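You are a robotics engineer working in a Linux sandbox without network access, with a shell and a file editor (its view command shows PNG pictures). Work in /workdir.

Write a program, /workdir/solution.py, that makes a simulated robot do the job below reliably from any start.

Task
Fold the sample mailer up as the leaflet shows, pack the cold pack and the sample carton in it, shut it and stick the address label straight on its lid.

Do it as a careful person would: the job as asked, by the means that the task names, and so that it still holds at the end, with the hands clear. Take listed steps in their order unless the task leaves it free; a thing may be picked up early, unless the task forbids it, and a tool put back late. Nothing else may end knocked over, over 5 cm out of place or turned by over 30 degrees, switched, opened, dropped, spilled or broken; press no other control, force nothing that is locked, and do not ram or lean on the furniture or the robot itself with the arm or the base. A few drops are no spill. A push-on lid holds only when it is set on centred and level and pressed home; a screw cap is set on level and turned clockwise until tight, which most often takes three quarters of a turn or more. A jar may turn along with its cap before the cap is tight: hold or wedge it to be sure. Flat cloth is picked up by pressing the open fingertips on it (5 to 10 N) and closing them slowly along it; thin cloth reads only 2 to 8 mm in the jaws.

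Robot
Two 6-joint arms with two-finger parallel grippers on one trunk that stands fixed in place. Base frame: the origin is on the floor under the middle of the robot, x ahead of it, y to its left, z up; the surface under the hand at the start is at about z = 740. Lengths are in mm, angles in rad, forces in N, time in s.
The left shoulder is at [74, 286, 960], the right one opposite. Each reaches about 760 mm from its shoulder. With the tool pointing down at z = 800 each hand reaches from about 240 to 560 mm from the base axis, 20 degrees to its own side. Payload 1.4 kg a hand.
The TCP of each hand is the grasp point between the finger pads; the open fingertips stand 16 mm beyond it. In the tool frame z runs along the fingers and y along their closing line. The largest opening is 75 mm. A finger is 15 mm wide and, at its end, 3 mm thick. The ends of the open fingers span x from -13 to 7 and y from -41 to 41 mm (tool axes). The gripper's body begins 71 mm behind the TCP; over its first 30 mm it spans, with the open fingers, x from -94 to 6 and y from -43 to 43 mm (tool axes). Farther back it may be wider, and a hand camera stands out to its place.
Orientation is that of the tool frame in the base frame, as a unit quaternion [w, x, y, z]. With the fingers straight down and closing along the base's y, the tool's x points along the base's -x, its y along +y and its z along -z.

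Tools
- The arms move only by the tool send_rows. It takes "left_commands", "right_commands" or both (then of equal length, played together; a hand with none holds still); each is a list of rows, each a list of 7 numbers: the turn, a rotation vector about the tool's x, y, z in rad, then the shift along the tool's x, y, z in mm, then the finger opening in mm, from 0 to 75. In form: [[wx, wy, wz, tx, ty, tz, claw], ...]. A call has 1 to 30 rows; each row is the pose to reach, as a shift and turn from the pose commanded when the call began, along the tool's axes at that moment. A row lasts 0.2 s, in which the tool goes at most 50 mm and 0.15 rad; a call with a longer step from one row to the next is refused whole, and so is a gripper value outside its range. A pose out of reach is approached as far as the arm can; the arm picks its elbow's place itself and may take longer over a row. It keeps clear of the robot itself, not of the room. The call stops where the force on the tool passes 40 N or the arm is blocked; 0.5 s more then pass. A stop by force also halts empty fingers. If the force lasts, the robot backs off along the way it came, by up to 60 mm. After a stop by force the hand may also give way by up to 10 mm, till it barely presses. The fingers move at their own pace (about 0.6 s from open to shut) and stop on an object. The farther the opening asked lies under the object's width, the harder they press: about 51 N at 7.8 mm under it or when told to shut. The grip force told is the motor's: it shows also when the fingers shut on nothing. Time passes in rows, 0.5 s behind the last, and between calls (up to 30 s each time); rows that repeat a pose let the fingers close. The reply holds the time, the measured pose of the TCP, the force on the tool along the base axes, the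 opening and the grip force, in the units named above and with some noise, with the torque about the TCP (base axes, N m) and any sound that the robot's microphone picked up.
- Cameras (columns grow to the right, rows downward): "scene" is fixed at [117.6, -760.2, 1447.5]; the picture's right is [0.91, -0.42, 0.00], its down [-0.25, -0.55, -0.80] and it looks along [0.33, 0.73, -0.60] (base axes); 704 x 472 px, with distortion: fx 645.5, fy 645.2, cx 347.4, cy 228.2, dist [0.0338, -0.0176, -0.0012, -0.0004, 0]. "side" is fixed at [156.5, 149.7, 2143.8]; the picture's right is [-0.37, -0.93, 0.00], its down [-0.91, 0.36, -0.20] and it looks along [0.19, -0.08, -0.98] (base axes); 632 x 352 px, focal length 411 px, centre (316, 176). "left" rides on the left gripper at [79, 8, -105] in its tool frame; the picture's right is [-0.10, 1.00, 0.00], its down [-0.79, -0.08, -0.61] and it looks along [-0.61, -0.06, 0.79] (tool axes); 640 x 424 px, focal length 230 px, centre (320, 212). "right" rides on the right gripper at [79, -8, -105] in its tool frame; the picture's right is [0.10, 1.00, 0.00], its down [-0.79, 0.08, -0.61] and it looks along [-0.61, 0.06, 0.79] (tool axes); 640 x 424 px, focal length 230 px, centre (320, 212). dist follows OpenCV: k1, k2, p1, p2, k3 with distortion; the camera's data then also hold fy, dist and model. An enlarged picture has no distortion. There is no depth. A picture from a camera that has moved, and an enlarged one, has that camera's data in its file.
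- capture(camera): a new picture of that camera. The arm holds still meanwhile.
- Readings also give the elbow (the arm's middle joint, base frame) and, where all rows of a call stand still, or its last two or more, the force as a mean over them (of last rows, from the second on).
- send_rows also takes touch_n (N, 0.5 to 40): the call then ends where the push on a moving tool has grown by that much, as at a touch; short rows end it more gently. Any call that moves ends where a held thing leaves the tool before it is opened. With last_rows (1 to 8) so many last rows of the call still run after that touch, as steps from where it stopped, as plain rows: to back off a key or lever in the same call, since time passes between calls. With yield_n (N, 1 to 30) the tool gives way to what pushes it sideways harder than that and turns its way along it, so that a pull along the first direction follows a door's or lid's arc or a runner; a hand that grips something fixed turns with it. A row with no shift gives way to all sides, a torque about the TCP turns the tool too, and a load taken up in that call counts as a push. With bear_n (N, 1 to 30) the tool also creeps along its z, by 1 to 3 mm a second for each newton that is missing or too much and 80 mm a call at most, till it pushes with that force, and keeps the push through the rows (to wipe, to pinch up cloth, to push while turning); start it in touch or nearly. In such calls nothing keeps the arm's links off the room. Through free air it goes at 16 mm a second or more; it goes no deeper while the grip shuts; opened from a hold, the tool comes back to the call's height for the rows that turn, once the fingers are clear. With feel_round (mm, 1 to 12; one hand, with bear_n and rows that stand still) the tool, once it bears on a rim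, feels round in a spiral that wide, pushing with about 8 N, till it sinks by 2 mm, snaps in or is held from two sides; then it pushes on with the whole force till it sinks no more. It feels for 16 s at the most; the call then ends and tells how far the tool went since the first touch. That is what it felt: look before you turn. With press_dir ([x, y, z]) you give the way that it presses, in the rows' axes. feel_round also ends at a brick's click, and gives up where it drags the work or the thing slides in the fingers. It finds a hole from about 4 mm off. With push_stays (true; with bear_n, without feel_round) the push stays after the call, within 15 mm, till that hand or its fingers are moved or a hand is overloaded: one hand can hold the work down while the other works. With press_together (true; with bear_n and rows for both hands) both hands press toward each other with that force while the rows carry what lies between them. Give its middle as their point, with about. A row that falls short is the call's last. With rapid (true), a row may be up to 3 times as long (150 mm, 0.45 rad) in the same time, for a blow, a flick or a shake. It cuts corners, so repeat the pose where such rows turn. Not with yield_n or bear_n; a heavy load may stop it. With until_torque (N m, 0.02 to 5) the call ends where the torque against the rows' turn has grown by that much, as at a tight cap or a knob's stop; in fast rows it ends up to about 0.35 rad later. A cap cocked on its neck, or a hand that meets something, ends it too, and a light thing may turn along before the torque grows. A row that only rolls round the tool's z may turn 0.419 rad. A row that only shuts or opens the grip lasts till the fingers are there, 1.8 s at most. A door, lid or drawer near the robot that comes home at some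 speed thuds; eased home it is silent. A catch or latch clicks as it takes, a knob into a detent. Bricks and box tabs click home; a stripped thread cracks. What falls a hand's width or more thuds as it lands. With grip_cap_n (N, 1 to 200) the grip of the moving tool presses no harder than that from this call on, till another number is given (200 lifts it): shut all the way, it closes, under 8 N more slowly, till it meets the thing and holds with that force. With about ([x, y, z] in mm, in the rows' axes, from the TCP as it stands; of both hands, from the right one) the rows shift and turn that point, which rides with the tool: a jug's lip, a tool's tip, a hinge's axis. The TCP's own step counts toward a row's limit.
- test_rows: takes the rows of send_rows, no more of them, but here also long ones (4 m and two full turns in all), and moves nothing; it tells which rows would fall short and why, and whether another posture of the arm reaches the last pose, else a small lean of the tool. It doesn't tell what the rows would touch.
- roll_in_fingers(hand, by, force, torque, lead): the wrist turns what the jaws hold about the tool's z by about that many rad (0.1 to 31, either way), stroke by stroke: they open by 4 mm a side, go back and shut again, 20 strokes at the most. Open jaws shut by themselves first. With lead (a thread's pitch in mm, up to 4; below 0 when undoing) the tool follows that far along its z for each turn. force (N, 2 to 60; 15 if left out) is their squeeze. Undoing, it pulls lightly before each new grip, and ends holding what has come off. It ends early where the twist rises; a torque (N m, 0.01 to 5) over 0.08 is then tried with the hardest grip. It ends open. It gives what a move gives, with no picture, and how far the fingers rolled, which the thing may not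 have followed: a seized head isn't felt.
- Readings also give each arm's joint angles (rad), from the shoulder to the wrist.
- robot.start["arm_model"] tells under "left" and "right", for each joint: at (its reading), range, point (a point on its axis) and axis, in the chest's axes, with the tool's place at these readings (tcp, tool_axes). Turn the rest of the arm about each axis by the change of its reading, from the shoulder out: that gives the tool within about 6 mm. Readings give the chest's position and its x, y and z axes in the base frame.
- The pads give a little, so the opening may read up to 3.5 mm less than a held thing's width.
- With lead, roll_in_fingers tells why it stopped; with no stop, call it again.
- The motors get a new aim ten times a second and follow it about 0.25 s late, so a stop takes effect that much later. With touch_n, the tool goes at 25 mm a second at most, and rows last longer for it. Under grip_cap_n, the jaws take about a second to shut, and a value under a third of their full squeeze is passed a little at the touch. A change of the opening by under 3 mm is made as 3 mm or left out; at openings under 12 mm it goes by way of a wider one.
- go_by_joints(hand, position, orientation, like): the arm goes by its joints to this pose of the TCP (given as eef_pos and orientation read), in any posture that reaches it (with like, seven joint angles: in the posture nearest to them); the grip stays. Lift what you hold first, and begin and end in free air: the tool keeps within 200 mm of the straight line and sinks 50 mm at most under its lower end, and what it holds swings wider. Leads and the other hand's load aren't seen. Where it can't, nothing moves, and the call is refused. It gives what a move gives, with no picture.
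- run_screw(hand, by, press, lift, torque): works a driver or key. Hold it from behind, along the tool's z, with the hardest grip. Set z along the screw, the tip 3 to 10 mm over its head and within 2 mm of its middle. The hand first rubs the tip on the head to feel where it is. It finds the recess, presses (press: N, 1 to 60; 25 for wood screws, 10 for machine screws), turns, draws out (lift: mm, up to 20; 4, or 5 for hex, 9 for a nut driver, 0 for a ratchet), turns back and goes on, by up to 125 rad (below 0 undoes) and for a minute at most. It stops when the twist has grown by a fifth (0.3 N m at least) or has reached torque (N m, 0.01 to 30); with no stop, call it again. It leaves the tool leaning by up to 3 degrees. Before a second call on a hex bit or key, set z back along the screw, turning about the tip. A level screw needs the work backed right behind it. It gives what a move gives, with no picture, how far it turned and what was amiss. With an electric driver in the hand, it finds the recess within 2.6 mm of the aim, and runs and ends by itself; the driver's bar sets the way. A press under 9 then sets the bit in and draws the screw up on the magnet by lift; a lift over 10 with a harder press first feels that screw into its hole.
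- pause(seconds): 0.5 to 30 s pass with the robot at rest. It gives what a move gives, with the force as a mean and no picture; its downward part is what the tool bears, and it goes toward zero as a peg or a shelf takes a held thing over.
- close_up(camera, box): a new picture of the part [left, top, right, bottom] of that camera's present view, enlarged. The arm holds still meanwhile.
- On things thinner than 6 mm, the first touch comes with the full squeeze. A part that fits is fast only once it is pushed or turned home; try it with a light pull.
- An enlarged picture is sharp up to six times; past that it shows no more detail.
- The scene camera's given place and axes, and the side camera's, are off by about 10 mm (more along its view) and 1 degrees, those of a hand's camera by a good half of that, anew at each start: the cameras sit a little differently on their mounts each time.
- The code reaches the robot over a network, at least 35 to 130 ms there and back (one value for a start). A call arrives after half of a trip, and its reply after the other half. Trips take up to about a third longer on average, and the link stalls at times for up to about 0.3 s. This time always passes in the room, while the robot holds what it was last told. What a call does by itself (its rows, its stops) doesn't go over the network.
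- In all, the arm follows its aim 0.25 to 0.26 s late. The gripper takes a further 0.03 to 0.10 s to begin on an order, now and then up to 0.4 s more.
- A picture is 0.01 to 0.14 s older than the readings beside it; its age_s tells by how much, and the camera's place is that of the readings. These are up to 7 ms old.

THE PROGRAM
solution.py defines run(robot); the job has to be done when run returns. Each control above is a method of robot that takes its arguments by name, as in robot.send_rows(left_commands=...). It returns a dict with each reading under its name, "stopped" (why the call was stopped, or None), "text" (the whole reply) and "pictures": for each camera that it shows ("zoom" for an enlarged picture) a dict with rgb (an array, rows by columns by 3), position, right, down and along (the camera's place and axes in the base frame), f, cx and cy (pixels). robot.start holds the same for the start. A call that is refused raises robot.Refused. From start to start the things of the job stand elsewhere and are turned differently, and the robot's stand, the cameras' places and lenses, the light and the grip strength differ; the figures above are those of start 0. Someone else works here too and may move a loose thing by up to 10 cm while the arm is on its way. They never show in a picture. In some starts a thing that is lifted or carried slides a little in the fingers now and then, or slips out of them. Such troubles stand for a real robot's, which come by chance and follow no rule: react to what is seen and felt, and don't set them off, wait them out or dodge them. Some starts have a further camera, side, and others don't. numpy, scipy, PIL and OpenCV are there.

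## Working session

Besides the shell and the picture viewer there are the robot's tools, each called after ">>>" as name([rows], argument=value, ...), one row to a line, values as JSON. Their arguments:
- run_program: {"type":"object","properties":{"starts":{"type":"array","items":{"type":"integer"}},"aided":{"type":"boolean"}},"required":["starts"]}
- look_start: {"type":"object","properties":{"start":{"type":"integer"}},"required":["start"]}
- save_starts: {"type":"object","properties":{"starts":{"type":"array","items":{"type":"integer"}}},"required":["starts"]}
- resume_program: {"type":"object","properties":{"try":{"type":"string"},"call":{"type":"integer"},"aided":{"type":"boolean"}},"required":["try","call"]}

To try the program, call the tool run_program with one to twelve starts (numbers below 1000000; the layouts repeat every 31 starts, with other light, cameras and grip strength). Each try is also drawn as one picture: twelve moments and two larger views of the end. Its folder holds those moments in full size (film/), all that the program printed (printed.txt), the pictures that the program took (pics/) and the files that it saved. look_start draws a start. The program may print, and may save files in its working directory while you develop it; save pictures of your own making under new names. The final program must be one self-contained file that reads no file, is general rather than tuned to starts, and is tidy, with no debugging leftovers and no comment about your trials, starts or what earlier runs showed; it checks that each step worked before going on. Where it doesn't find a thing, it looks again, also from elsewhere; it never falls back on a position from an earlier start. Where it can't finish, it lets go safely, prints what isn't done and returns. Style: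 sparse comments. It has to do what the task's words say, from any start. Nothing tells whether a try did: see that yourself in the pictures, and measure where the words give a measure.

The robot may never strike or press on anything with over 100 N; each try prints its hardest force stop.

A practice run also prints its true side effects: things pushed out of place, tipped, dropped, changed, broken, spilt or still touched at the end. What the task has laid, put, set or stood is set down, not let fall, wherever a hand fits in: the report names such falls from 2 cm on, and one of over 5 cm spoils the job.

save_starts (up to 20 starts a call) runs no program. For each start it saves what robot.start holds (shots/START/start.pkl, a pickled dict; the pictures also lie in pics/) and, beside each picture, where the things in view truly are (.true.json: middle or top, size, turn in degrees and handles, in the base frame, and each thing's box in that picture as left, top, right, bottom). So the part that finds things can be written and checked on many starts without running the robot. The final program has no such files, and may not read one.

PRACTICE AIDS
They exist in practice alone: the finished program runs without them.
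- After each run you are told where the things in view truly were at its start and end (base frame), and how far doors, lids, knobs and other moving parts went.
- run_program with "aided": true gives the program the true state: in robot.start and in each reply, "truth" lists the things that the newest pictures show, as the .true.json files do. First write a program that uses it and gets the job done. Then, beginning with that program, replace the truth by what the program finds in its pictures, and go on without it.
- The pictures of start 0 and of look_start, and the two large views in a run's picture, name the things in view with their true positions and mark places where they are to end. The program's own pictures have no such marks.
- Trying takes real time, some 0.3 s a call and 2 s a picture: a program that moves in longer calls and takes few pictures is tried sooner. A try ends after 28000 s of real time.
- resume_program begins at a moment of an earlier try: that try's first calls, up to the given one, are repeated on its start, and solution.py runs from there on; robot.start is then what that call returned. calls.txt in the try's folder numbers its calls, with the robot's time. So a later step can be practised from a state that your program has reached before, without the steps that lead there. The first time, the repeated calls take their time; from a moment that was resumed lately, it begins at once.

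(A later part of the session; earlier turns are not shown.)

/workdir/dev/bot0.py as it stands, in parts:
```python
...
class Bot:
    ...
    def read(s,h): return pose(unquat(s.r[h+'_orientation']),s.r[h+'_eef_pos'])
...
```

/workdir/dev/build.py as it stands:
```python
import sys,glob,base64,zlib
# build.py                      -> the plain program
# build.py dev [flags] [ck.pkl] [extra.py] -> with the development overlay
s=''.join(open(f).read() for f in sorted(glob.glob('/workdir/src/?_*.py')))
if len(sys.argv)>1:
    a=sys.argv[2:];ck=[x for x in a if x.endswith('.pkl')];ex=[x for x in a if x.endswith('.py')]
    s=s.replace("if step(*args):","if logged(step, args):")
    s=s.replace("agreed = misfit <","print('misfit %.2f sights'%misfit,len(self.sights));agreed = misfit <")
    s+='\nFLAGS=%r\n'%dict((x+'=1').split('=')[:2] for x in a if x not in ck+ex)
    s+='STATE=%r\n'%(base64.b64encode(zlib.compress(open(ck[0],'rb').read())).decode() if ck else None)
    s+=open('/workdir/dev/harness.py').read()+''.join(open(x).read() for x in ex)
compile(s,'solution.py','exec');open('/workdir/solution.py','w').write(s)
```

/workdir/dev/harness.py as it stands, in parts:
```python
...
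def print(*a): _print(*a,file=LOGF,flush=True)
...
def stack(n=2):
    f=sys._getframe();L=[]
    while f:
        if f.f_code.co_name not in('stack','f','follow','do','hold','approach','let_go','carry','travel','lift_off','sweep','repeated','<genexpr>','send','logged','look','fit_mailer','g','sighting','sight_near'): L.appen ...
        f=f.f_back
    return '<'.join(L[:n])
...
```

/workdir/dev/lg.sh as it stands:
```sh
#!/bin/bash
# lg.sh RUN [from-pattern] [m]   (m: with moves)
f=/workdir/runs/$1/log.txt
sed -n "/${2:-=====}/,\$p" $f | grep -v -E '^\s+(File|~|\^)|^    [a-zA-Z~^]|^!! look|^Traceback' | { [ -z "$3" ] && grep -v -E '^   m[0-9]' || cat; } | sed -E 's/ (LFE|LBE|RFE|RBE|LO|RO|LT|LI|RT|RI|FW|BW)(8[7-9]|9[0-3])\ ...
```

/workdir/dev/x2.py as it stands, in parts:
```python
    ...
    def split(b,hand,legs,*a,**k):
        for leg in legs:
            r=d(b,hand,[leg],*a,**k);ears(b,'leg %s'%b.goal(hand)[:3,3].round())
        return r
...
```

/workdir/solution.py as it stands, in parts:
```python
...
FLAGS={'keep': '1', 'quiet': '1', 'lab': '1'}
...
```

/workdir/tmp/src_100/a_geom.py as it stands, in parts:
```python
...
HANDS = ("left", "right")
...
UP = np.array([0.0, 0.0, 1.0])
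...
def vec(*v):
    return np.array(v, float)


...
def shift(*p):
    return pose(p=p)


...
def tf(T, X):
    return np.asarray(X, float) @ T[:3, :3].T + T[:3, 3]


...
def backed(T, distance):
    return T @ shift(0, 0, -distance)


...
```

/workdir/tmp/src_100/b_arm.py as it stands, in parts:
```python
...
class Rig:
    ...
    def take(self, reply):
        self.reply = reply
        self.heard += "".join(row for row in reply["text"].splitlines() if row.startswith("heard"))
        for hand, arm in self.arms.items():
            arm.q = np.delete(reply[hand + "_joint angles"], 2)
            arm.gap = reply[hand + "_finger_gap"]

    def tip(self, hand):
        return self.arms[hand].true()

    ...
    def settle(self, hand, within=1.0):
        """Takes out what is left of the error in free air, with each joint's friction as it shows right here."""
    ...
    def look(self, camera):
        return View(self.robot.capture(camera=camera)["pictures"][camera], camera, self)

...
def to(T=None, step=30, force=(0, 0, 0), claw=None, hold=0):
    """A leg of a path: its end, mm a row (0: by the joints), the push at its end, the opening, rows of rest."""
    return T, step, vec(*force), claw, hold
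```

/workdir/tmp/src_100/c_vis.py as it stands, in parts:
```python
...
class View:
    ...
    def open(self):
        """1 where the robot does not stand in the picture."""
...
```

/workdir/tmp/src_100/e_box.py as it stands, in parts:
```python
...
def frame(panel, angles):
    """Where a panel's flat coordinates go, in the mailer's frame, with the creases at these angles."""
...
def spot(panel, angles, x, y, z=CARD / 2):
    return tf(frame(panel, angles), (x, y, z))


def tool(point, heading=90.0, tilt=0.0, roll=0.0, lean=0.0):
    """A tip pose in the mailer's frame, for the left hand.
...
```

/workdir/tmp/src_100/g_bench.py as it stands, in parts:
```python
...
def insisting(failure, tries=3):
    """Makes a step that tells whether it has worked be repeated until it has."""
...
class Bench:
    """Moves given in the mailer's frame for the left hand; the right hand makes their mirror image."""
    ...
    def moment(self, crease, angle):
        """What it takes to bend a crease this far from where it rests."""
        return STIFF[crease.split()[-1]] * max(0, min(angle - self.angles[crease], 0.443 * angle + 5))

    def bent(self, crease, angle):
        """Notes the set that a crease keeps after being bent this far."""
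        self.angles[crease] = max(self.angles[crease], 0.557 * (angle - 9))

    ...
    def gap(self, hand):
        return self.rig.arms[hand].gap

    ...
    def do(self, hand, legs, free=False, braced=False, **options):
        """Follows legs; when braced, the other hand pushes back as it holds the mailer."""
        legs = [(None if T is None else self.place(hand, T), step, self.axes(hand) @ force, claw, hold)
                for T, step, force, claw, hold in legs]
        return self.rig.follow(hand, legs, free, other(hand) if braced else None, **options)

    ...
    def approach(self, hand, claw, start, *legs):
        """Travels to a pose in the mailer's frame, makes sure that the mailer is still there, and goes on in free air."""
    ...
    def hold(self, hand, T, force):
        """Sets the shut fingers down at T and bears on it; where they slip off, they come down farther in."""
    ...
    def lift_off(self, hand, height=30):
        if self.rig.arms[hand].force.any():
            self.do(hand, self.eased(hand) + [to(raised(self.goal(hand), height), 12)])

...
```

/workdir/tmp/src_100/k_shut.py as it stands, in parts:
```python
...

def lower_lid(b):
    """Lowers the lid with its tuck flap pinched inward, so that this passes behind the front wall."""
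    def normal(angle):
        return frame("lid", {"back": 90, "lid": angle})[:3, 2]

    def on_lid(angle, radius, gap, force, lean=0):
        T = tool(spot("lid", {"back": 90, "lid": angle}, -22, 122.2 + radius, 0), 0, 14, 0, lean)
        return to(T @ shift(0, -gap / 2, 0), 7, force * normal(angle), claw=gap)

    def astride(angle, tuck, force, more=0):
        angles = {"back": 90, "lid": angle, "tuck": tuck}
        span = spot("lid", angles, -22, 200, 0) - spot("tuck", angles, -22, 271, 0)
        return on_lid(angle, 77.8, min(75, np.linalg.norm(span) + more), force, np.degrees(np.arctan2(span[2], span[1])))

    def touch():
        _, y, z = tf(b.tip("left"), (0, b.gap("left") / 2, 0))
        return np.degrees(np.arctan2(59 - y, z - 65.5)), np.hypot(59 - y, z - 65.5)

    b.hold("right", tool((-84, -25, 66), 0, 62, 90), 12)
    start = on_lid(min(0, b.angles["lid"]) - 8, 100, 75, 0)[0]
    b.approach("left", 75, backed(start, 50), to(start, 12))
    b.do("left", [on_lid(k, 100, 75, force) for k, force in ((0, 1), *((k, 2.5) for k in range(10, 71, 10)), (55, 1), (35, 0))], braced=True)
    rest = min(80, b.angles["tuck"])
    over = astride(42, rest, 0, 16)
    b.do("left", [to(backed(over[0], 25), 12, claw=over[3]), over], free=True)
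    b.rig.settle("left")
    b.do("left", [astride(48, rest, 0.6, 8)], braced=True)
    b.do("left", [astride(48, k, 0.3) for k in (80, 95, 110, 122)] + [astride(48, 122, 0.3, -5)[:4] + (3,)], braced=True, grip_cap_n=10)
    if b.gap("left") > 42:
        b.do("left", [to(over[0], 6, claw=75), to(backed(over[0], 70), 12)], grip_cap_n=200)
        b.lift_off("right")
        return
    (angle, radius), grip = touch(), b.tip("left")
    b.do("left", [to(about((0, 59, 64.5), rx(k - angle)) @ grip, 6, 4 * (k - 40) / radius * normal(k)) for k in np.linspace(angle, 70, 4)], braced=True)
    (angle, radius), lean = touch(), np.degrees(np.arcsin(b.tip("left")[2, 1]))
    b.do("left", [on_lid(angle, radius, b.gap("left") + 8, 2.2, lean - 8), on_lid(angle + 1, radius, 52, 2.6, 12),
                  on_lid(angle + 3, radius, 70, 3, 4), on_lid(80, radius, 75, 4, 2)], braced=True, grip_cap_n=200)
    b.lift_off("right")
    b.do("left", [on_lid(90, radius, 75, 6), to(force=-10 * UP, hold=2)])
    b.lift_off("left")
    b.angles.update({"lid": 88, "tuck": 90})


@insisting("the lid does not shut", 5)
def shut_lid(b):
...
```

```bash
cd /workdir && dev/lg.sh 100_start53 "fit_held 635" m | sed -E 's/ dq.*//' | cut -c1-200 | grep -v "^ m.*\(find\|lookout\|settle\)" | head -22; for r in 099_start13 099_start1 099_start9 099_start20 100_start46 100_start39 100_start53 100_start38; do echo $r; dev/lg.sh $r "===== 8" m | sed -E 's/ dq.*//' | grep -E "lower_lid l|look.*shut_lid|look.*lies" | sed -n '2p;7,13p' | cut -c1-120; done; ls runs/100_start53/l*.jpg
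```

```text
 fit_held 635 (0.5 1.8 1.4) true (-1.5 2.9 -1.7) tilt 37
 m636 lay_label l [-24 -10 106] lag [0 1 0] F [0 0 0] g0
 m637 lay_label l [-24 -10 89] lag [-1 0 -1] F [0 0 0] g0
 label 638 [13.2 4.5 78. ] -0.3 tilt 36
 m639 press_label r [-38 18 107] lag [2 4 4] F [0 0 0] g0
 m640 press_label r [-38 18 81] lag [-1 1 -1] F [0 0 0] g0
 m641 press_label r [-38 18 72] lag [-6 -7 7] F [0 0 -8] g0
 label 642 [13.2 4.5 78. ] -0.3 tilt 36
 m644 lay_label l [-53 -35 116] lag [-1 -2 -4] F [0 0 0] g12
 label 645 [15.2 -0.1 79. ] -4.3 tilt 33
 m646 lay_label r [-38 18 102] lag [-2 0 -1] F [0 0 0] g0
 label 647 [11.3 0.8 64. ] -5.3 tilt 2
 m648 lay_label l [-414 -60 200] lag [-1 0 0] F [0 0 0] g12
 look 653 label_on_lid share 0.79 moved (0.5 -0.2 -0.0) err (0.8 -0.4 0.1) | LID91 TK88 RW89
 sight 654 label_on_lid address label (384 66 -82.9) true (384 69 -82.5) z804 tilt 2
 m655 press_label r [-13 4 103] lag [1 0 0] F [0 0 0] g0
 m656 press_label r [-13 4 77] lag [1 0 0] F [0 0 0] g0
 m657 press_label r [-13 4 68] lag [2 3 4] F [0 0 -8] g0
 m658 rub_label r [-13 4 98] lag [0 -2 -1] F [0 0 0] g0
 m659 press_label r [-12 -9 101] lag [-1 0 -1] F [0 0 0] g64
 m660 press_label r [-12 -9 75] lag [-2 1 1] F [0 0 0] g64
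 m661 press_label r [-12 -9 66] lag [0 3 6] F [0 0 -8] g64
099_start13
 look 638 lies_still share 0.83 moved (-1.7 -1.1 0.1) err (-1.3 -0.5 -0.1) | TK73 LW103 RW88
 m652 lower_lid l [-23 -31 121] lag [2 3 0] F [0 0 0] g66
 m653 lower_lid l [-21 -13 113] lag [5 13 5] F [0 0 0] g32
 m654 lower_lid l [-26 -34 87] lag [0 4 2] F [0 0 -1] g32
 m655 lower_lid l [-22 -64 80] lag [2 -10 0] F [0 -1 -4] g75
 m657 lower_lid l [-22 -65 66] lag [1 -9 3] F [0 0 -10] g75
 m658 lower_lid l [-22 -65 96] lag [0 -4 0] F [0 0 0] g75
 look 664 shut_lid share 0.80 moved (-1.2 -1.4 0.3) err (-0.7 -0.1 -0.1) | LID91 LW103 RW89 | off LID-7
099_start1
 look 641 lies_still share 0.85 moved (0.1 0.3 -0.1) err (0.4 0.6 -0.0) | TK72 LW84 RW84
 m653 lower_lid l [-23 -31 122] lag [-1 0 -1] F [0 0 0] g67
 m656 lower_lid l [-21 -13 113] lag [2 8 -1] F [0 0 0] g31
 m657 lower_lid l [-23 -33 86] lag [-1 2 0] F [0 0 -1] g31
 m658 lower_lid l [-22 -63 80] lag [1 -8 4] F [0 -1 -4] g75
 m660 lower_lid l [-22 -64 66] lag [2 -8 4] F [0 0 -10] g75
 m661 lower_lid l [-22 -64 96] lag [0 -1 2] F [0 0 0] g75
 look 669 shut_lid share 0.90 moved (-0.4 -0.5 0.1) err (-0.1 -0.1 0.2) | LID91 LW89 RW89
099_start9
 look 645 lies_still ri sc si share 0.81 moved (-1.0 0.9 -0.0) err (-0.3 0.8 -0.4) | TK72 LW103 RW88
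 m658 lower_lid l [-23 -31 122] lag [-1 -1 0] F [0 0 0] g67
 m659 lower_lid l [-21 -13 113] lag [3 11 3] F [0 0 0] g33
 m660 lower_lid l [-24 -34 86] lag [-1 3 0] F [0 0 -1] g32
 m661 lower_lid l [-22 -63 80] lag [4 -9 3] F [0 -1 -4] g75
 m663 lower_lid l [-22 -64 66] lag [4 -8 5] F [0 0 -10] g75
 m664 lower_lid l [-22 -64 96] lag [1 -3 2] F [0 0 0] g75
 look 670 shut_lid share 0.78 moved (-0.2 -0.2 0.1) err (0.5 -0.0 -0.4) | LID91 LW103 RW89 | off LID-8
099_start20
 look 615 lies_still share 0.84 moved (0.0 0.2 -0.2) err (-0.2 0.2 -0.1) | TK71 LW103 RW88
 m626 lower_lid l [-23 -31 122] lag [-1 -1 -2] F [0 0 0] g68
 m627 lower_lid l [-21 -13 113] lag [1 10 1] F [0 0 0] g32
 m630 lower_lid l [-22 -34 86] lag [0 4 2] F [0 0 -1] g32
 m631 lower_lid l [-22 -64 80] lag [3 -4 2] F [0 -1 -4] g75
 m633 lower_lid l [-22 -66 66] lag [3 -4 4] F [0 0 -10] g75
 m634 lower_lid l [-22 -66 96] lag [-1 -1 -2] F [0 0 0] g75
 look 642 shut_lid share 0.91 moved (-0.1 -0.3 -0.0) err (-0.1 -0.4 -0.0) | LID91 LW103 RW89
100_start46
 look 649 lies_still share 0.88 moved (-0.8 -0.4 0.2) err (-0.6 -0.4 -0.4) | TK72 LW103 RW87
 m661 lower_lid l [-23 -31 122] lag [1 -1 -1] F [0 0 0] g67
 m664 lower_lid l [-21 -13 113] lag [4 11 2] F [0 0 0] g32
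 m665 lower_lid l [-25 -34 87] lag [1 2 -2] F [0 0 -1] g31
 m666 lower_lid l [-22 -64 80] lag [2 -10 2] F [0 -1 -4] g75
 m668 lower_lid l [-22 -65 66] lag [2 -7 4] F [0 0 -10] g75
 m669 lower_lid l [-22 -65 96] lag [-1 -4 0] F [0 0 0] g75
 look 677 shut_lid share 0.86 moved (-0.2 -0.5 0.3) err (0.3 0.0 -0.3) | LID91 LW103 RW89
100_start39
 look 618 lies_still share 0.80 moved (-0.0 0.2 0.1) err (0.4 0.0 0.1) | TK73 LW103 RW88
 m631 lower_lid l [-23 -31 121] lag [-3 0 -2] F [0 0 0] g66
 m632 lower_lid l [-21 -13 113] lag [2 9 0] F [0 0 0] g33
 m633 lower_lid l [-23 -33 85] lag [0 2 -1] F [0 0 -1] g32
 m634 lower_lid l [-22 -63 79] lag [1 -8 2] F [0 -1 -4] g75
 m636 lower_lid l [-22 -64 66] lag [1 -6 6] F [0 0 -10] g75
 m637 lower_lid l [-22 -64 96] lag [-1 -1 1] F [0 0 0] g75
 look 643 shut_lid share 0.82 moved (-0.3 -0.9 -0.0) err (0.1 -0.2 -0.2) | LID91 LW103 RW89 | off LID-8
100_start53
 look 540 lies_still share 0.74 moved (-0.3 0.3 0.0) err (-0.1 0.7 0.0) | TK61 LW103 RW88
 m556 lower_lid l [-24 -32 125] lag [1 -18 -13] F [0 0 0] g71
 m559 lower_lid l [-21 -13 113] lag [2 9 1] F [0 0 0] g32
 m560 lower_lid l [-23 -33 86] lag [0 5 3] F [0 0 -1] g31
 m561 lower_lid l [-22 -64 80] lag [2 -1 3] F [0 -1 -4] g75
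 m563 lower_lid l [-22 -65 66] lag [3 1 5] F [0 0 -10] g75
 m564 lower_lid l [-22 -65 96] lag [-4 0 -6] F [0 0 0] g75
 look 572 shut_lid share 0.80 moved (-0.4 -0.5 0.3) err (0.0 0.4 -0.1) | LID91 LW103 RW89 | off LID-9
100_start38
 look 622 lies_still share 0.86 moved (-0.7 -0.5 0.0) err (-0.7 -0.5 0.2) | TK68 LW103 RW88
 m635 lower_lid l [-23 -32 123] lag [-1 1 -3] F [0 0 0] g68
 m638 lower_lid l [-21 -13 113] lag [4 14 2] F [0 0 0] g31
 m639 lower_lid l [-25 -36 88] lag [0 3 1] F [0 0 -1] g31
 m640 lower_lid l [-22 -65 80] lag [2 -7 3] F [0 -1 -4] g75
 m642 lower_lid l [-22 -67 66] lag [2 -4 4] F [0 0 -10] g75
 m643 lower_lid l [-22 -67 96] lag [1 -1 1] F [0 0 0] g75
 look 651 shut_lid share 0.91 moved (-0.0 -0.6 0.1) err (0.3 0.2 -0.0) | LID91 LW103 RW89
runs/100_start53/l600.jpg
runs/100_start53/l602.jpg
runs/100_start53/l612.jpg
runs/100_start53/l616.jpg
runs/100_start53/l619.jpg
runs/100_start53/l621.jpg
runs/100_start53/l638.jpg
runs/100_start53/l642.jpg
runs/100_start53/l645.jpg
runs/100_start53/l647.jpg
```

```bash
cd /workdir && cat > tmp/x_split.py <<'EOF'
_do2=Bench.do
def do_split(b,hand,legs,*a,**k):
    if isinstance(b,Rehearsal) or len(legs)<2 or not any(x in FLAGS.get('trace','').split(',') for x in stack(3).split('<')) or legs[0][0] is None or len(legs)>6: return _do2(b,hand,legs,*a,**k)
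    return all([_do2(b,hand,[l],*a,**k) for l in legs])
Bench.do=do_split
def experiment(b):
    for i in range(2):
        lower_lid(b);b.look(HANDS,'lid','tuck')
        if b.angles['lid']>68: break
EOF
python dev/build.py dev quiet trace=lower_lid cam=scene runs/100_start60/ck_8.pkl tmp/x_split.py; grep "CK 8" runs/100_start60/log.txt
```

```text
CK 8 call 618 pics 212 1713s
```

>>> resume_program(try="100_start60", call=618, aided=true)

```text
start 60: the program ran to its end; ended at 1281 s after 139 calls; force stops 0; side effects: none; picture: runs/101_start60/film.png
truly, at the start (base frame, mm): sample mailer middle [295.0, -54.0, 741.0], turned -73.0 degrees; cold pack middle [515.0, 212.0, 749.0], turned -76.0 degrees; sample mailer inside top [299.0, -53.0, 743.0], turned -73.0 degrees; sample carton middle [273.0, 302.0, 749.0], turned 100.0 degrees; address label middle [561.0, -289.0, 816.0], turned -113.0 degrees; sample mailer right outer wall middle [331.0, -169.0, 741.0], turned to -0.0 degrees (shut 90.0, open 0.0); sample mailer right wall top middle [341.0, -202.0, 741.0], turned to 0.0 degrees (shut 90.0, open 0.0); sample mailer right front ear middle [243.0, -186.0, 741.0], turned to -0.0 degrees (shut 90.0, open 0.0); sample mailer right back ear middle [413.0, -134.0, 741.0], turned to 0.0 degrees (shut 90.0, open 0.0); sample mailer front wall middle [209.0, -80.0, 741.0], turned to 0.0 degrees (shut 90.0, open 0.0); sample mailer left inner wall middle [240.0, 127.0, 741.0], turned to 0.0 degrees (shut 90.0, open 0.0); sample mailer back wall middle [382.0, -27.0, 741.0], turned to -0.0 degrees (shut 90.0, open 0.0); sample mailer right inner wall middle [351.0, -235.0, 741.0], turned to 0.0 degrees (shut 90.0, open 0.0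); sample mailer left wall top middle [250.0, 94.0, 741.0], turned to 0.0 degrees (shut 90.0, open 0.0); sample mailer left back ear middle [348.0, 79.0, 741.0], turned to 0.0 degrees (shut 90.0, open 0.0); sample mailer left outer wall middle [260.0, 61.0, 741.0], turned to -0.0 degrees (shut 90.0, open 0.0)
truly, at the end (base frame, mm): sample mailer middle [369.0, 94.0, 741.0], turned -84.0 degrees; cold pack middle [374.0, 59.0, 752.0], turned 7.0 degrees; sample mailer inside top [373.0, 94.0, 743.0], turned -84.0 degrees; sample carton middle [371.0, 123.0, 752.0], turned -175.0 degrees; address label middle [561.0, -289.0, 816.0], turned -113.0 degrees; sample mailer right lid wing middle [375.0, 16.0, 822.0], turned to 88.3 degrees (shut 90.0, open 0.0); sample mailer tuck flap middle [310.0, 88.0, 865.0], turned to 57.3 degrees (shut 90.0, open 0.0); sample mailer left lid wing middle [359.0, 165.0, 822.0], turned to 103.0 degrees (shut 90.0, open 0.0); sample mailer lid middle [381.0, 95.0, 840.0], turned to 51.4 degrees (shut 90.0, open 0.0); sample mailer right wall top middle [378.0, 9.0, 805.0], turned to 89.8 degrees (shut 90.0, open 0.0); sample mailer left wall top middle [360.0, 179.0, 805.0], turned to 89.3 degrees (shut 90.0, open 0.0); sample mailer right outer wall middle [378.0, 6.0, 773.0], turned to 89.6 degrees (shut 90.0, open 0.0); sample mailer right inner wall middle [377.0, 13.0, 774.0], turned to 89.5 degrees (shut 90.0, open 0.0); sample mailer left inner wall middle [360.0, 175.0, 774.0], turned to 90.1 degrees (shut 90.0, open 0.0); sample mailer left outer wall middle [359.0, 182.0, 773.0], turned to 89.6 degrees (shut 90.0, open 0.0); sample mailer right back ear middle [410.0, 13.0, 771.0], turned to 89.5 degrees (shut 90.0, open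 0.0)
truly, parts that move: sample mailer right outer wall turns from 90 (shut) to 0 (open) degrees: -0 at the start, -0 to 90.4 on the way, 89.6 at the end; sample mailer right wall top turns from 90 (shut) to 0 (open) degrees: 0 at the start, -0.3 to 99.7 on the way, 89.8 at the end; sample mailer right front ear turns from 90 (shut) to 0 (open) degrees: -0 at the start, -0 to 172 on the way, 89.5 at the end; sample mailer right back ear turns from 90 (shut) to 0 (open) degrees: 0 at the start, -39.3 to 172 on the way, 89.5 at the end; sample mailer front wall turns from 90 (shut) to 0 (open) degrees: 0 at the start, 0 to 91.7 on the way, 90.9 at the end; sample mailer left inner wall turns from 90 (shut) to 0 (open) degrees: 0 at the start, 0 to 110.9 on the way, 90.1 at the end; sample mailer back wall turns from 90 (shut) to 0 (open) degrees: -0 at the start, -2.7 to 150.7 on the way, 91.2 at the end; sample mailer right inner wall turns from 90 (shut) to 0 (open) degrees: 0 at the start, 0 to 108.2 on the way, 89.5 at the end

done calls 757 pics 67 1618s
```

```bash
cd /workdir; grep -E "^   [0-9]+ [lr] |look" runs/101_start60/log.txt | sed -E 's/ (LFE|LBE|RFE|RBE|LO|RO|LT|LI|RT|RI)(8[7-9]|9[0-3])\b//g; s/  +/ /g' | cut -c1-170; ls runs/101_start60/t*.jpg | tr '\n' ' '
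```

```text
 look 623 lies_still ri sc si share 0.78 moved (-0.4 -0.3 0.1) err (-0.5 -0.3 -0.0) | FW90 BW90 TK69 LW103 RW88 | off 0.2s
 624 r [-84 -25 78] lag [-1 2 1] F [0. 0. 0.] g0 (0 0 0.1) FW90 BW90 TK69 LW103 RW88
 627 r [-84 -25 66] lag [ 0 -1 -2] F [0. 0. 0.] g0 (0 0 0.1) FW90 BW90 TK69 RW88
 629 r [-84 -25 66] lag [ 0 -1 1] F [ 0. 0. -6.] g0 (0 0 0.1) FW90 BW90 TK69 RW88
 631 r [-84 -25 66] lag [ 0 -1 2] F [ 0. 0. -12.] g0 (0 0 0.1) FW90 BW90 TK69 RW88
 634 l [-22 37 163] lag [ 0 -2 0] F [0. 0. 0.] g74 (0 0 0.1) FW90 BW90 TK69 LW103 RW88
 637 l [-22 -35 147] lag [-2 -1 -2] F [0. 0. 0.] g74 (0 0 -0.0) FW90 LID33 TK69 LW103 RW88
 639 l [-30 -22 156] lag [-1 -6 1] F [0. 0. 0.] g74 (0 0 -0.0) FW90 LID33 TK69 LW103 RW88
 641 l [-24 -28 132] lag [ 0 -2 0] F [0. 0. 0.] g74 (0 0 -0.0) FW90 LID39 TK69 LW103 RW88
 646 l [-23 -31 122] lag [-2 -1 -3] F [-0. -0.4 -0.4] g68 (0 0 -0.0) FW90 LID44 TK69 LW103 RW88
 648 l [-22 -26 119] lag [-2 3 -4] F [-0. -0.2 -0.2] g56 (0 0 -0.0) FW90 LID46 TK75 LW103 RW88
 650 l [-22 -23 116] lag [ 0 6 -3] F [-0. -0.2 -0.2] g49 (-0 0 -0.0) FW90 LID48 TK83 LW103 RW88
 652 l [-21 -19 114] lag [ 0 9 -2] F [-0. -0.2 -0.2] g42 (-0 0 -0.0) FW90 LID51 TK93 LW103 RW88
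 654 l [-21 -16 113] lag [ 1 11 0] F [-0. -0.2 -0.2] g37 (-0 0 -0.0) FW90 LID53 TK101 LW103 RW88
 656 l [-21 -13 113] lag [ 0 12 0] F [-0. -0.2 -0.2] g31 (-0 0 -0.0) FW90 LID54 TK111 LW103 RW88
 658 l [-21 -25 113] lag [-1 2 -1] F [-0. -0.4 -0.5] g31 (-0 0 -0.0) FW90 LID53 TK108 LW103 RW88
 660 l [-21 -29 105] lag [ 0 5 -1] F [ 0. -0.5 -0.8] g30 (-0 0 -0.0) FW90 LID59 TK103 LW103 RW88
 662 l [-21 -33 96] lag [-1 4 -6] F [-0. -0.5 -1. ] g30 (-0 0 -0.0) FW90 LID61 TK102 LW103 RW88
 664 l [-21 -35 87] lag [ -1 1 -13] F [-0. -0.5 -1.3] g32 (-0 0 -0.0) FW91 LID62 TK105 LW103 RW88
 666 l [-20 -40 101] lag [-1 3 0] F [ 0. -1. -2.] g40 (-0 0 -0.0) FW91 LID61 TK85 LW103 RW88
 668 l [-21 -48 101] lag [0 0 3] F [-0. -1.2 -2.3] g52 (-0 0 -0.0) FW91 LID63 TK73 LW103 RW88
 670 l [-21 -59 101] lag [ 3 -2 3] F [ 0. -1.2 -2.7] g70 (-0 0 -0.0) FW91 LID65 TK73 LW103 RW88
 672 l [-22 -69 81] lag [ 3 -3 3] F [ 0. -0.7 -3.9] g75 (-0 0 -0.0) FW91 LID80 TK72 LW103 RW89
 674 r [-84 -25 96] lag [-1 0 -3] F [0. 0. 0.] g0 (-0 0 -0.0) FW91 LID80 TK72 LW103 RW89
 676 l [-22 -70 66] lag [ 3 -3 -2] F [-0. -0. -6.] g74 (-0 0 -0.0) FW91 LID86 TK55 LW103 RW89
 678 l [-22 -70 66] lag [ 4 -2 0] F [ 0. 0. -10.] g74 (-0 0 -0.0) FW91 LID87 TK49 LW103 RW89
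 680 l [-22 -70 96] lag [-1 -5 -2] F [0. 0. 0.] g75 (0 0 -0.0) FW91 LID67 TK57 LW103 RW88
 m682 lookout l [-101 -7 215] lag [-2 -3 -6] F [0 0 0] g60 dq [ -4 -6 -22 24 -20 -18] 
 m683 lookout r [-101 -7 215] lag [ 0 -2 0] F [0 0 0] g60 dq [ 3 -29 -10 11 14 -18] 
 look 687 experiment le ri sc si share 0.88 moved (-13.0 -4.2 -3.5) err (-0.2 -0.3 0.1) | LID50 TK57 LW103 RW88 | off 1.5s
 look 693 lies_still le ri sc si share 0.84 moved (-1.3 0.2 -0.1) err (-1.7 -0.2 0.1) | FW91 BW91 LID50 TK57 LW103 RW88 | off 0.2s
 694 r [-84 -25 78] lag [-2 2 0] F [0. 0. 0.] g0 (0 0 -0.2) FW91 BW91 LID50 TK57 LW103 RW88
 697 r [-84 -25 66] lag [-1 1 -2] F [0. 0. 0.] g0 (0 0 -0.2) FW91 BW91 LID50 TK57 LW103 RW88
 699 r [-84 -25 66] lag [-1 0 0] F [ 0. 0. -6.] g0 (0 0 -0.2) FW91 BW91 LID50 TK57 LW103 RW88
 701 r [-84 -25 66] lag [ 0 -1 2] F [ 0. 0. -12.] g0 (0 0 -0.2) FW91 BW91 LID50 TK57 LW103 RW88
 704 l [-22 37 163] lag [3 0 1] F [0. 0. 0.] g75 (0 0 -0.2) FW91 LID50 TK57 LW103 RW88
 707 l [-22 -35 147] lag [-3 -1 -1] F [ 0. 0. -0.] g75 (0 0 -0.2) FW91 LID52 TK57 LW103 RW88
 709 l [-31 -18 159] lag [-3 -6 3] F [0. 0. 0.] g75 (0 0 -0.2) FW91 LID52 TK57 LW103 RW88
 711 l [-25 -27 136] lag [-1 -1 0] F [0. 0. 0.] g75 (0 0 -0.2) FW91 LID52 TK57 LW103 RW88
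 716 l [-24 -33 127] lag [ 0 4 -1] F [ 0. -0.4 -0.4] g72 (0 0 -0.2) FW91 LID52 TK57 LW103 RW88
 718 l [-22 -26 119] lag [ 2 4 -1] F [ 0. -0.2 -0.2] g56 (0 0 -0.2) FW91 LID52 TK66 LW103 RW88
 720 l [-22 -23 116] lag [3 9 1] F [ 0. -0.2 -0.2] g49 (0 0 -0.2) FW91 LID54 TK74 LW103 RW88
 722 l [-21 -19 114] lag [ 4 11 2] F [ 0. -0.2 -0.2] g42 (0 0 -0.2) FW91 LID56 TK87 LW103 RW88
 724 l [-21 -16 113] lag [ 4 14 4] F [ 0. -0.2 -0.2] g38 (0 1 -0.4) FW91 LID58 TK94 LW103 RW88
 726 l [-21 -13 113] lag [ 4 15 4] F [ 0. -0.2 -0.2] g32 (0 1 -0.4) FW91 LID59 TK102 LW103 RW88
 728 l [-25 -28 110] lag [-1 3 1] F [-0. -0.4 -0.6] g32 (0 1 -0.4) FW91 LID59 TK99 LW103 RW88
 730 l [-25 -31 103] lag [1 8 3] F [-0. -0.5 -0.9] g32 (0 1 -0.4) FW91 LID66 TK87 LW103 RW88
 732 l [-25 -34 95] lag [1 9 3] F [-0. -0.5 -1.1] g32 (0 1 -0.4) FW91 LID70 TK85 LW103 RW89
 734 l [-25 -36 88] lag [1 9 4] F [-0. -0.5 -1.3] g32 (0 1 -0.4) FW91 LID74 TK84 LW103 RW89
 736 l [-21 -49 85] lag [2 1 3] F [-0. -0.6 -2.1] g40 (0 1 -0.4) FW91 LID75 TK73 LW103 RW89
 738 l [-21 -56 83] lag [3 4 4] F [ 0. -0.6 -2.5] g52 (0 1 -0.4) FW91 LID77 TK72 LW103 RW89
 740 l [-21 -66 83] lag [3 0 3] F [ 0. -0.6 -2.9] g70 (0 1 -0.4) FW91 LID78 TK72 LW103 RW89
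 742 l [-22 -69 81] lag [3 3 4] F [ 0. -0.7 -3.9] g75 (0 1 -0.4) FW91 LID81 TK72 LW103 RW89
 744 r [-84 -25 96] lag [-1 0 1] F [0. 0. 0.] g0 (0 1 -0.4) FW91 LID81 TK72 LW103 RW89
 746 l [-22 -71 66] lag [ 3 3 -3] F [-0. -0. -6.] g75 (0 1 -0.4) FW91 LID86 TK52 LW103 RW89
 748 l [-22 -71 66] lag [ 4 4 -1] F [ 0. 0. -10.] g74 (0 1 -0.4) FW91 LID87 TK46 LW103 RW89
 750 l [-22 -71 96] lag [-4 -3 -1] F [0. 0. 0.] g75 (0 1 -0.4) FW91 LID69 TK57 LW103 RW89
 m752 lookout l [-101 -7 215] lag [ 0 -2 -4] F [0 0 0] g60 dq [ 0 -10 -16 15 -20 -13] 
 m753 lookout r [-101 -7 215] lag [ 1 -1 1] F [0 0 0] g60 dq [ 3 -26 -17 12 12 -19] 
 look 757 experiment le ri sc si share 0.89 moved (-11.7 -3.0 -3.2) err (-0.3 0.0 0.1) | LID51 TK57 LW103 RW88 | off 1.4s
runs/101_start60/t624.jpg runs/101_start60/t627.jpg runs/101_start60/t629.jpg runs/101_start60/t631.jpg runs/101_start60/t634.jpg runs/101_start60/t637.jpg runs/101_start60/t639.jpg runs/101_start60/t641.jpg runs/101_start60/t646.jpg runs/101_start60/t648.jpg runs/101_start60/t650.jpg runs/101_start60/t652.jpg runs/101_start60/t654.jpg runs/101_start60/t656.jpg runs/101_start60/t658.jpg runs/101_start60/t660.jpg runs/101_start60/t662.jpg runs/101_start60/t664.jpg runs/101_start60/t666.jpg runs/101_start60/t668.jpg runs/101_start60/t670.jpg runs/101_start60/t672.jpg runs/101_start60/t674.jpg runs/101_start60/t676.jpg runs/101_start60/t678.jpg runs/101_start60/t680.jpg runs/101_start60/t694.jpg runs/101_start60/t697.jpg runs/101_start60/t699.jpg runs/101_start60/t701.jpg runs/101_start60/t704.jpg runs/101_start60/t707.jpg runs/101_start60/t709.jpg runs/101_start60/t711.jpg runs/101_start60/t716.jpg runs/101_start60/t718.jpg runs/101_start60/t720.jpg runs/101_start60/t722.jpg runs/101_start60/t724.jpg runs/101_start60/t726.jpg runs/101_start60/t728.jpg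 runs/101_start60/t730.jpg runs/101_start60/t732.jpg runs/101_start60/t734.jpg runs/101_start60/t736.jpg runs/101_start60/t738.jpg runs/101_start60/t740.jpg runs/101_start60/t742.jpg runs/101_start60/t744.jpg runs/101_start60/t746.jpg runs/101_start60/t748.jpg runs/101_start60/t750.jpg 
```

```bash
cd /workdir && cat > tmp/e3.py <<'EOF'
import sys;sys.path.insert(0,'/workdir/dev')
from ed import sub
s=open('/workdir/src/k_shut.py').read()
i=s.index('def lower_lid');j=s.index('@insisting("the lid does not shut"')
new='''def lower_lid(b):
    """Lowers the lid with its tuck flap pinched inward, so that this passes behind the front wall."""
    hinge = vec(0, 59, 64.5)

    def normal(angle):
        return frame("lid", {"back": 90, "lid": angle})[:3, 2]

    def on_lid(angle, radius, gap, force, lean=0, more=0):
        T = tool(spot("lid", {"back": 90, "lid": angle}, -22, 122.2 + radius, 0), 0, 14, 0, lean)
        return to(T @ shift(0, -gap / 2, 0), 7, force * normal(angle) + more, claw=gap)

    def astride(angle, tuck, wider=0):
        """One finger on the lid and one on the flap, with the push that the two creases take."""
        angles = {"back": 90, "lid": angle, "tuck": tuck}
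        contact = spot("tuck", angles, -22, 271, 0)
        span = spot("lid", angles, -22, 200, 0) - contact
        push = frame("tuck", angles)[:3, 2] * b.moment("tuck", tuck) / 34
        force = (b.moment("lid", angle) - np.cross(contact - hinge, push)[0]) / 77.8
        return on_lid(angle, 77.8, min(75, np.linalg.norm(span) + wider), force, np.degrees(np.arctan2(span[2], span[1])), push)

    def touch():
        _, y, z = tf(b.tip("left"), (0, b.gap("left") / 2, 0)) - hinge
        return np.degrees(np.arctan2(-y, z)), np.hypot(y, z)

    b.hold("right", tool((-84, -25, 66), 0, 62, 90), 12)
    start = on_lid(min(0, b.angles["lid"]) - 8, 100, 75, 0)[0]
    b.approach("left", 75, backed(start, 50), to(start, 12))
    b.do("left", [on_lid(k, 100, 75, force) for k, force in ((0, 1), *((k, 2.5) for k in range(10, 71, 10)), (55, 1), (35, 0))], braced=True)
    b.bent("lid", 70)
    rest, first = min(80, b.angles["tuck"]), np.clip(b.angles["lid"], 48, 53)
    over, *_, gap, _ = astride(first - 6, rest, 16)
    b.do("left", [to(backed(over, 25), 12, claw=gap), to(over, 7)], free=True)
    b.rig.settle("left")
    b.do("left", [astride(first, rest, 8)], braced=True)
    b.do("left", [astride(first, k) for k in (80, 95, 110, 122)] + [astride(first, 122, -2)[:4] + (3,)], braced=True, grip_cap_n=14)
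    if b.gap("left") > 44:
        b.do("left", [to(over, 6, claw=75), to(backed(over, 70), 12)], grip_cap_n=200)
        b.lift_off("right")
        return
    b.do("left", [astride(k, 122, -2) for k in np.linspace(first, 70, 5)[1:]], braced=True)
    (angle, radius), lean = touch(), np.degrees(np.arcsin(b.tip("left")[2, 1]))
    b.do("left", [on_lid(angle, radius, b.gap("left") + 8, 2.2, lean - 8), on_lid(angle + 1, radius, 52, 2.6, 12),
                  on_lid(angle + 3, radius, 70, 3, 4), on_lid(80, radius, 75, 4, 2)], braced=True, grip_cap_n=200)
    b.lift_off("right")
    b.do("left", [on_lid(90, radius, 75, 6), to(force=-10 * UP, hold=2)])
    b.lift_off("left", 80)
    b.angles.update({"lid": 88, "tuck": 90})


'''
open('/workdir/src/k_shut.py','w').write(s[:i]+new+s[j:])
EOF
python tmp/e3.py; cat > tmp/q.py <<'EOF'
import sys;sys.path.insert(0,'/workdir/dev')
from ld import *
hinge=vec(0,59,64.5)
for L,T in ((48,80),(48,122),(58,122),(70,122)):
    A={'back':90,'lid':L,'tuck':T};c=spot('tuck',A,-22,271,0);push=frame('tuck',A)[:3,2]*4.4*min(T-69,.443*T+5)/34
    n=frame('lid',A)[:3,2];f=(4.7*(L-34)-np.cross(c-hinge,push)[0])/77.8
    print(L,T,c,push,n,f,push+f*n,np.cross(spot('lid',A,0,200,0)-hinge,n)[0])
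EOF
python tmp/q.py; python dev/build.py dev quiet trace=lower_lid cam=scene runs/100_start60/ck_8.pkl tmp/x_split.py
```

```text
48 80 [-22.  -53.9 121.2] [ 0.   0.9 -1.1] [ 0.  -0.7 -0.7] -0.14356344601701795 [ 0.  1. -1.] 77.83345653031796
48 122 [-22.  -33.4 107.8] [ 0.   6.8 -1.2] [ 0.  -0.7 -0.7] 3.1888654232717863 [ 0.   4.6 -3.6] 77.83345653031796
58 122 [-22.  -39.5  91.1] [ 0.   6.9 -0. ] [ 0.  -0.5 -0.8] 3.7930455009974327 [ 0.   4.8 -3.2] 77.82649596321166
70 122 [-22.  -42.9  70. ] [0.  6.7 1.4] [ 0.  -0.3 -0.9] 4.517884908612953 [ 0.   5.2 -2.8] 77.81710100716629
```

>>> resume_program(try="100_start60", call=618, aided=true)

```text
start 60: the program ran to its end; ended at 1217 s after 74 calls; force stops 0; side effects: none; picture: runs/102_start60/film.png
truly, at the start (base frame, mm): sample mailer middle [295.0, -54.0, 741.0], turned -73.0 degrees; cold pack middle [515.0, 212.0, 749.0], turned -76.0 degrees; sample mailer inside top [299.0, -53.0, 743.0], turned -73.0 degrees; sample carton middle [273.0, 302.0, 749.0], turned 100.0 degrees; address label middle [561.0, -289.0, 816.0], turned -113.0 degrees; sample mailer right outer wall middle [331.0, -169.0, 741.0], turned to -0.0 degrees (shut 90.0, open 0.0); sample mailer right wall top middle [341.0, -202.0, 741.0], turned to 0.0 degrees (shut 90.0, open 0.0); sample mailer right front ear middle [243.0, -186.0, 741.0], turned to -0.0 degrees (shut 90.0, open 0.0); sample mailer right back ear middle [413.0, -134.0, 741.0], turned to 0.0 degrees (shut 90.0, open 0.0); sample mailer front wall middle [209.0, -80.0, 741.0], turned to 0.0 degrees (shut 90.0, open 0.0); sample mailer left inner wall middle [240.0, 127.0, 741.0], turned to 0.0 degrees (shut 90.0, open 0.0); sample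 mailer back wall middle [382.0, -27.0, 741.0], turned to -0.0 degrees (shut 90.0, open 0.0); sample mailer right inner wall middle [351.0, -235.0, 741.0], turned to 0.0 degrees (shut 90.0, open 0.0); sample mailer left wall top middle [250.0, 94.0, 741.0], turned to 0.0 degrees (shut 90.0, open 0.0); sample mailer left back ear middle [348.0, 79.0, 741.0], turned to 0.0 degrees (shut 90.0, open 0.0); sample mailer left outer wall middle [260.0, 61.0, 741.0], turned to -0.0 degrees (shut 90.0, open 0.0)
truly, at the end (base frame, mm): sample mailer middle [383.0, 72.0, 741.0], turned -78.0 degrees; cold pack middle [391.0, 38.0, 752.0], turned 12.0 degrees; sample mailer inside top [387.0, 72.0, 743.0], turned -78.0 degrees; sample carton middle [381.0, 102.0, 752.0], turned -169.0 degrees; address label middle [561.0, -289.0, 816.0], turned -113.0 degrees; sample mailer right wall top middle [400.0, -12.0, 805.0], turned to 89.8 degrees (shut 90.0, open 0.0); sample mailer left wall top middle [365.0, 155.0, 805.0], turned to 89.3 degrees (shut 90.0, open 0.0); sample mailer right lid wing middle [399.0, -4.0, 779.0], turned to 89.1 degrees (shut 90.0, open 0.0); sample mailer right outer wall middle [401.0, -15.0, 773.0], turned to 89.6 degrees (shut 90.0, open 0.0); sample mailer right inner wall middle [400.0, -8.0, 774.0], turned to 89.6 degrees (shut 90.0, open 0.0); sample mailer lid middle [383.0, 72.0, 802.0], turned to 91.2 degrees (shut 90.0, open 0.0); sample mailer right front ear middle [368.0, -19.0, 772.0], turned to 89.5 degrees (shut 90.0, open 0.0); sample mailer left lid wing middle [368.0, 142.0, 779.0], turned to 103.1 degrees (shut 90.0, open 0.0); sample mailer left outer wall middle [364.0, 158.0, 773.0], turned to 89.6 degrees (shut 90.0, open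 0.0); sample mailer left inner wall middle [366.0, 151.0, 774.0], turned to 90.0 degrees (shut 90.0, open 0.0); sample mailer left front ear middle [332.0, 148.0, 772.0], turned to 89.5 degrees (shut 90.0, open 0.0)
truly, parts that move: sample mailer right outer wall turns from 90 (shut) to 0 (open) degrees: -0 at the start, -0 to 89.6 on the way, 89.6 at the end; sample mailer right wall top turns from 90 (shut) to 0 (open) degrees: 0 at the start, 0 to 89.9 on the way, 89.8 at the end; sample mailer right front ear turns from 90 (shut) to 0 (open) degrees: -0 at the start, -0 to 89.5 on the way, 89.5 at the end; sample mailer right back ear turns from 90 (shut) to 0 (open) degrees: 0 at the start, 0 to 89.5 on the way, 89.5 at the end; sample mailer front wall turns from 90 (shut) to 0 (open) degrees: 0 at the start, 0 to 90.2 on the way, 89.2 at the end; sample mailer left inner wall turns from 90 (shut) to 0 (open) degrees: 0 at the start, 0 to 90 on the way, 90 at the end; sample mailer back wall turns from 90 (shut) to 0 (open) degrees: -0 at the start, -0 to 91.2 on the way, 91.1 at the end; sample mailer right inner wall turns from 90 (shut) to 0 (open) degrees: 0 at the start, 0 to 89.6 on the way, 89.6 at the end
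[657] stop in do_split<lower_lid stopped in row 4 (left hand): the held thing left the tool; the commanded pose is now the measured one
done calls 692 pics 33 112s
```

```bash
cd /workdir; grep -E "^   [0-9]+ [lr] |look" runs/102_start60/log.txt | sed -E 's/ (LFE|LBE|RFE|RBE|LO|RO|LT|LI|RT|RI)(8[7-9]|9[0-3])\b//g; s/  +/ /g' | cut -c1-170 | tail -n +6
```

```text
 635 l [-22 37 163] lag [ 2 -1 2] F [0. 0. 0.] g74 (0 0 -0.1) FW90 TK69 LW103 RW88
 638 l [-22 -35 147] lag [-2 -1 -1] F [0. 0. 0.] g74 (0 0 0.1) FW90 BW91 LID33 TK69 LW103 RW88
 640 l [-30 -22 156] lag [-1 -6 1] F [0. 0. 0.] g74 (0 0 0.1) FW90 BW91 LID33 TK69 LW103 RW88
 642 l [-24 -28 132] lag [-2 -2 -1] F [0. 0. 0.] g74 (0 0 -0.1) FW90 LID38 TK69 LW103 RW88
 647 l [-23 -31 122] lag [-2 1 -3] F [-0. -0.6 -0.6] g68 (0 0 -0.1) FW90 LID45 TK69 LW103 RW88
 649 l [-22 -26 119] lag [ 0 1 -1] F [-0. 0.8 -1. ] g56 (0 0 -0.0) FW90 LID46 TK80 LW103 RW88
 651 l [-22 -23 116] lag [ 1 -3 -2] F [-0. 2.7 -1.8] g50 (0 0 -0.0) FW90 LID47 TK98 LW103 RW88
 653 l [-21 -19 114] lag [ 3 -3 -1] F [ 0. 4. -2.8] g44 (0 0 -0.1) FW90 LID48 TK112 LW103 RW88
 655 l [-21 -16 113] lag [5 1 1] F [-0. 4.5 -3.5] g39 (0 1 -0.7) FW90 LID51 TK115 LW103 RW88
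 659 l [-21 -15 113] lag [3 1 0] F [-0. 4.5 -3.5] g35 (0 1 -0.7) FW90 LID52 TK115 LW103 RW88
 661 l [-20 -19 106] lag [5 0 0] F [-0. 4.6 -3.3] g35 (0 1 -0.7) FW90 LID57 TK115 LW103 RW88
 663 l [-20 -23 98] lag [5 0 0] F [ 0. 4.8 -3.1] g35 (0 1 -0.7) FW90 LID62 TK115 LW103 RW88
 665 l [-20 -25 90] lag [6 1 1] F [ 0. 4.9 -3. ] g35 (0 1 -0.7) FW90 LID68 TK115 LW103 RW88
 667 l [-19 -27 82] lag [5 1 2] F [ 0. 5.1 -2.8] g35 (0 1 -0.7) FW90 LID74 TK115 LW103 RW89
 669 l [-20 -33 82] lag [3 1 2] F [ 0. -0.7 -2.1] g43 (1 2 -0.9) FW90 LID72 TK102 LW103 RW89
 671 l [-21 -40 85] lag [ 4 -4 1] F [ 0. -0.8 -2.5] g52 (1 2 -0.9) FW90 LID71 TK103 LW103 RW88
 673 l [-21 -50 85] lag [ 4 -8 1] F [-0. -0.8 -2.9] g70 (1 2 -0.9) FW90 LID70 TK103 LW103 RW88
 675 l [-22 -55 78] lag [ 4 -7 2] F [ 0. -0.7 -3.9] g75 (1 2 -0.9) FW90 LID78 TK99 LW103 RW89
 677 r [-84 -25 96] lag [-1 -1 -2] F [0. 0. 0.] g0 (1 2 -0.9) FW90 LID79 TK99 LW103 RW89
 679 l [-22 -56 66] lag [ 6 -6 5] F [ 0. -0. -6.] g75 (1 2 -0.9) FW89 LID91 TK88 LW103 RW89
 681 l [-22 -56 66] lag [ 5 -6 5] F [ 0. 0. -10.] g75 (1 2 -0.9) FW89 LID91 TK88 LW103 RW89
 683 l [-22 -56 146] lag [ 1 -3 0] F [0. 0. 0.] g75 (1 2 -0.9) FW89 LID91 TK88 LW103 RW89
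 m686 lookout l [-101 -7 215] lag [ 1 0 -3] F [0 0 0] g60 dq [ 0 -13 -18 12 -16 -10] 
 m688 lookout r [-101 -7 215] lag [ 2 -2 1] F [0 0 0] g60 dq [ 5 -27 -16 13 12 -17] 
 look 692 experiment le ri sc si share 0.81 moved (0.1 1.3 -0.9) err (-0.2 -0.9 -0.0) | LID91 LW103 RW89 | off 1.7s
```

```bash
cd /workdir && sed -i 's/astride(first, 122, -2)/astride(first, 122, -4)/; s/astride(k, 122, -2)/astride(k, 122, -4)/' src/k_shut.py && python dev/mont.py tmp/m.png 3 0.62 0.8 runs/100_start53/l612.jpg runs/100_start53/l616.jpg runs/100_start53/l619.jpg runs/100_start53/l642.jpg runs/100_start53/l645.jpg runs/100_start53/l647.jpg; for r in 099_start13 099_start1 099_start20 100_start46 100_start59 100_start39 100_start38 100_start53; do echo $r; dev/lg.sh $r "fit_held" m | sed -E 's/ dq.*//' | grep -E "press_label|^ label" | sed -n '1,5p' | cut -c1-100; done
```

```text
099_start13
 label 702 [11.5 1.8 77. ] 1.0 tilt 30
 m703 press_label r [-39 17 108] lag [2 -2 2] F [0 0 0] g0
 m704 press_label r [-39 17 82] lag [1 -2 -1] F [0 0 0] g0
 m707 press_label r [-39 17 73] lag [-1 -4 7] F [0 0 -8] g0
 label 708 [12.4 0.7 76. ] 1.0 tilt 30
099_start1
 label 711 [17. 3.4 76. ] 0.1 tilt 31
 m712 press_label l [48 12 107] lag [0 1 2] F [0 0 0] g0
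 m713 press_label l [48 12 81] lag [0 -1 0] F [0 0 0] g0
 m714 press_label l [48 12 72] lag [0 -3 2] F [0 0 -8] g0
 label 715 [17.2 4.4 76. ] 0.1 tilt 30
099_start20
 label 680 [12.8 1. 77. ] 2.1 tilt 30
 m681 press_label l [15 15 104] lag [3 1 4] F [0 0 0] g44
 m682 press_label l [15 15 78] lag [-1 -1 0] F [0 0 0] g44
 m683 press_label l [15 15 70] lag [-2 -1 1] F [0 0 -8] g44
 label 684 [11.8 1.2 76. ] 1.1 tilt 30
100_start46
 label 713 [16.3 -1.3 84. ] 0.1 tilt 25
 m714 press_label r [-49 0 106] lag [-3 2 5] F [0 0 0] g20
 m715 press_label r [-49 0 80] lag [-3 -2 2] F [0 0 0] g20
 m719 press_label r [-49 0 71] lag [0 0 6] F [0 0 -8] g20
 label 720 [17. -2.5 83. ] 0.1 tilt 33
100_start59
 label 720 [15.7 -1. 85. ] 0.7 tilt 28
 m721 press_label r [-49 0 106] lag [2 1 1] F [0 0 0] g20
 m722 press_label r [-49 0 80] lag [-1 0 0] F [0 0 0] g20
 m723 press_label r [-49 0 71] lag [0 3 6] F [0 0 -8] g20
 label 724 [14.6 -1.9 84. ] 1.7 tilt 34
100_start39
 label 683 [14. 0.1 75. ] 0.1 tilt 24
 m684 press_label l [-7 15 106] lag [0 1 3] F [0 0 0] g0
 m685 press_label l [-7 15 80] lag [-2 -1 -2] F [0 0 0] g0
 m687 press_label l [-7 15 71] lag [1 3 3] F [0 0 -8] g0
 label 688 [14. 0.1 74. ] 1.1 tilt 24
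100_start38
 label 695 [20.1 3.1 74. ] -0.3 tilt 24
 m696 press_label l [-7 15 106] lag [2 2 1] F [0 0 0] g0
 m697 press_label l [-7 15 80] lag [-1 0 -1] F [0 0 0] g0
 m698 press_label l [-7 15 71] lag [-1 2 0] F [0 0 -8] g0
 label 699 [19.5 4.4 74. ] -0.3 tilt 23
100_start53
 label 612 [12.3 5.1 78. ] -0.2 tilt 36
 m613 press_label r [-38 18 107] lag [1 2 4] F [0 0 0] g0
 m614 press_label r [-38 18 81] lag [-1 0 0] F [0 0 0] g0
 m615 press_label r [-38 18 72] lag [-1 -9 8] F [0 0 -8] g0
 label 616 [12.3 5.1 78. ] -0.2 tilt 36
```

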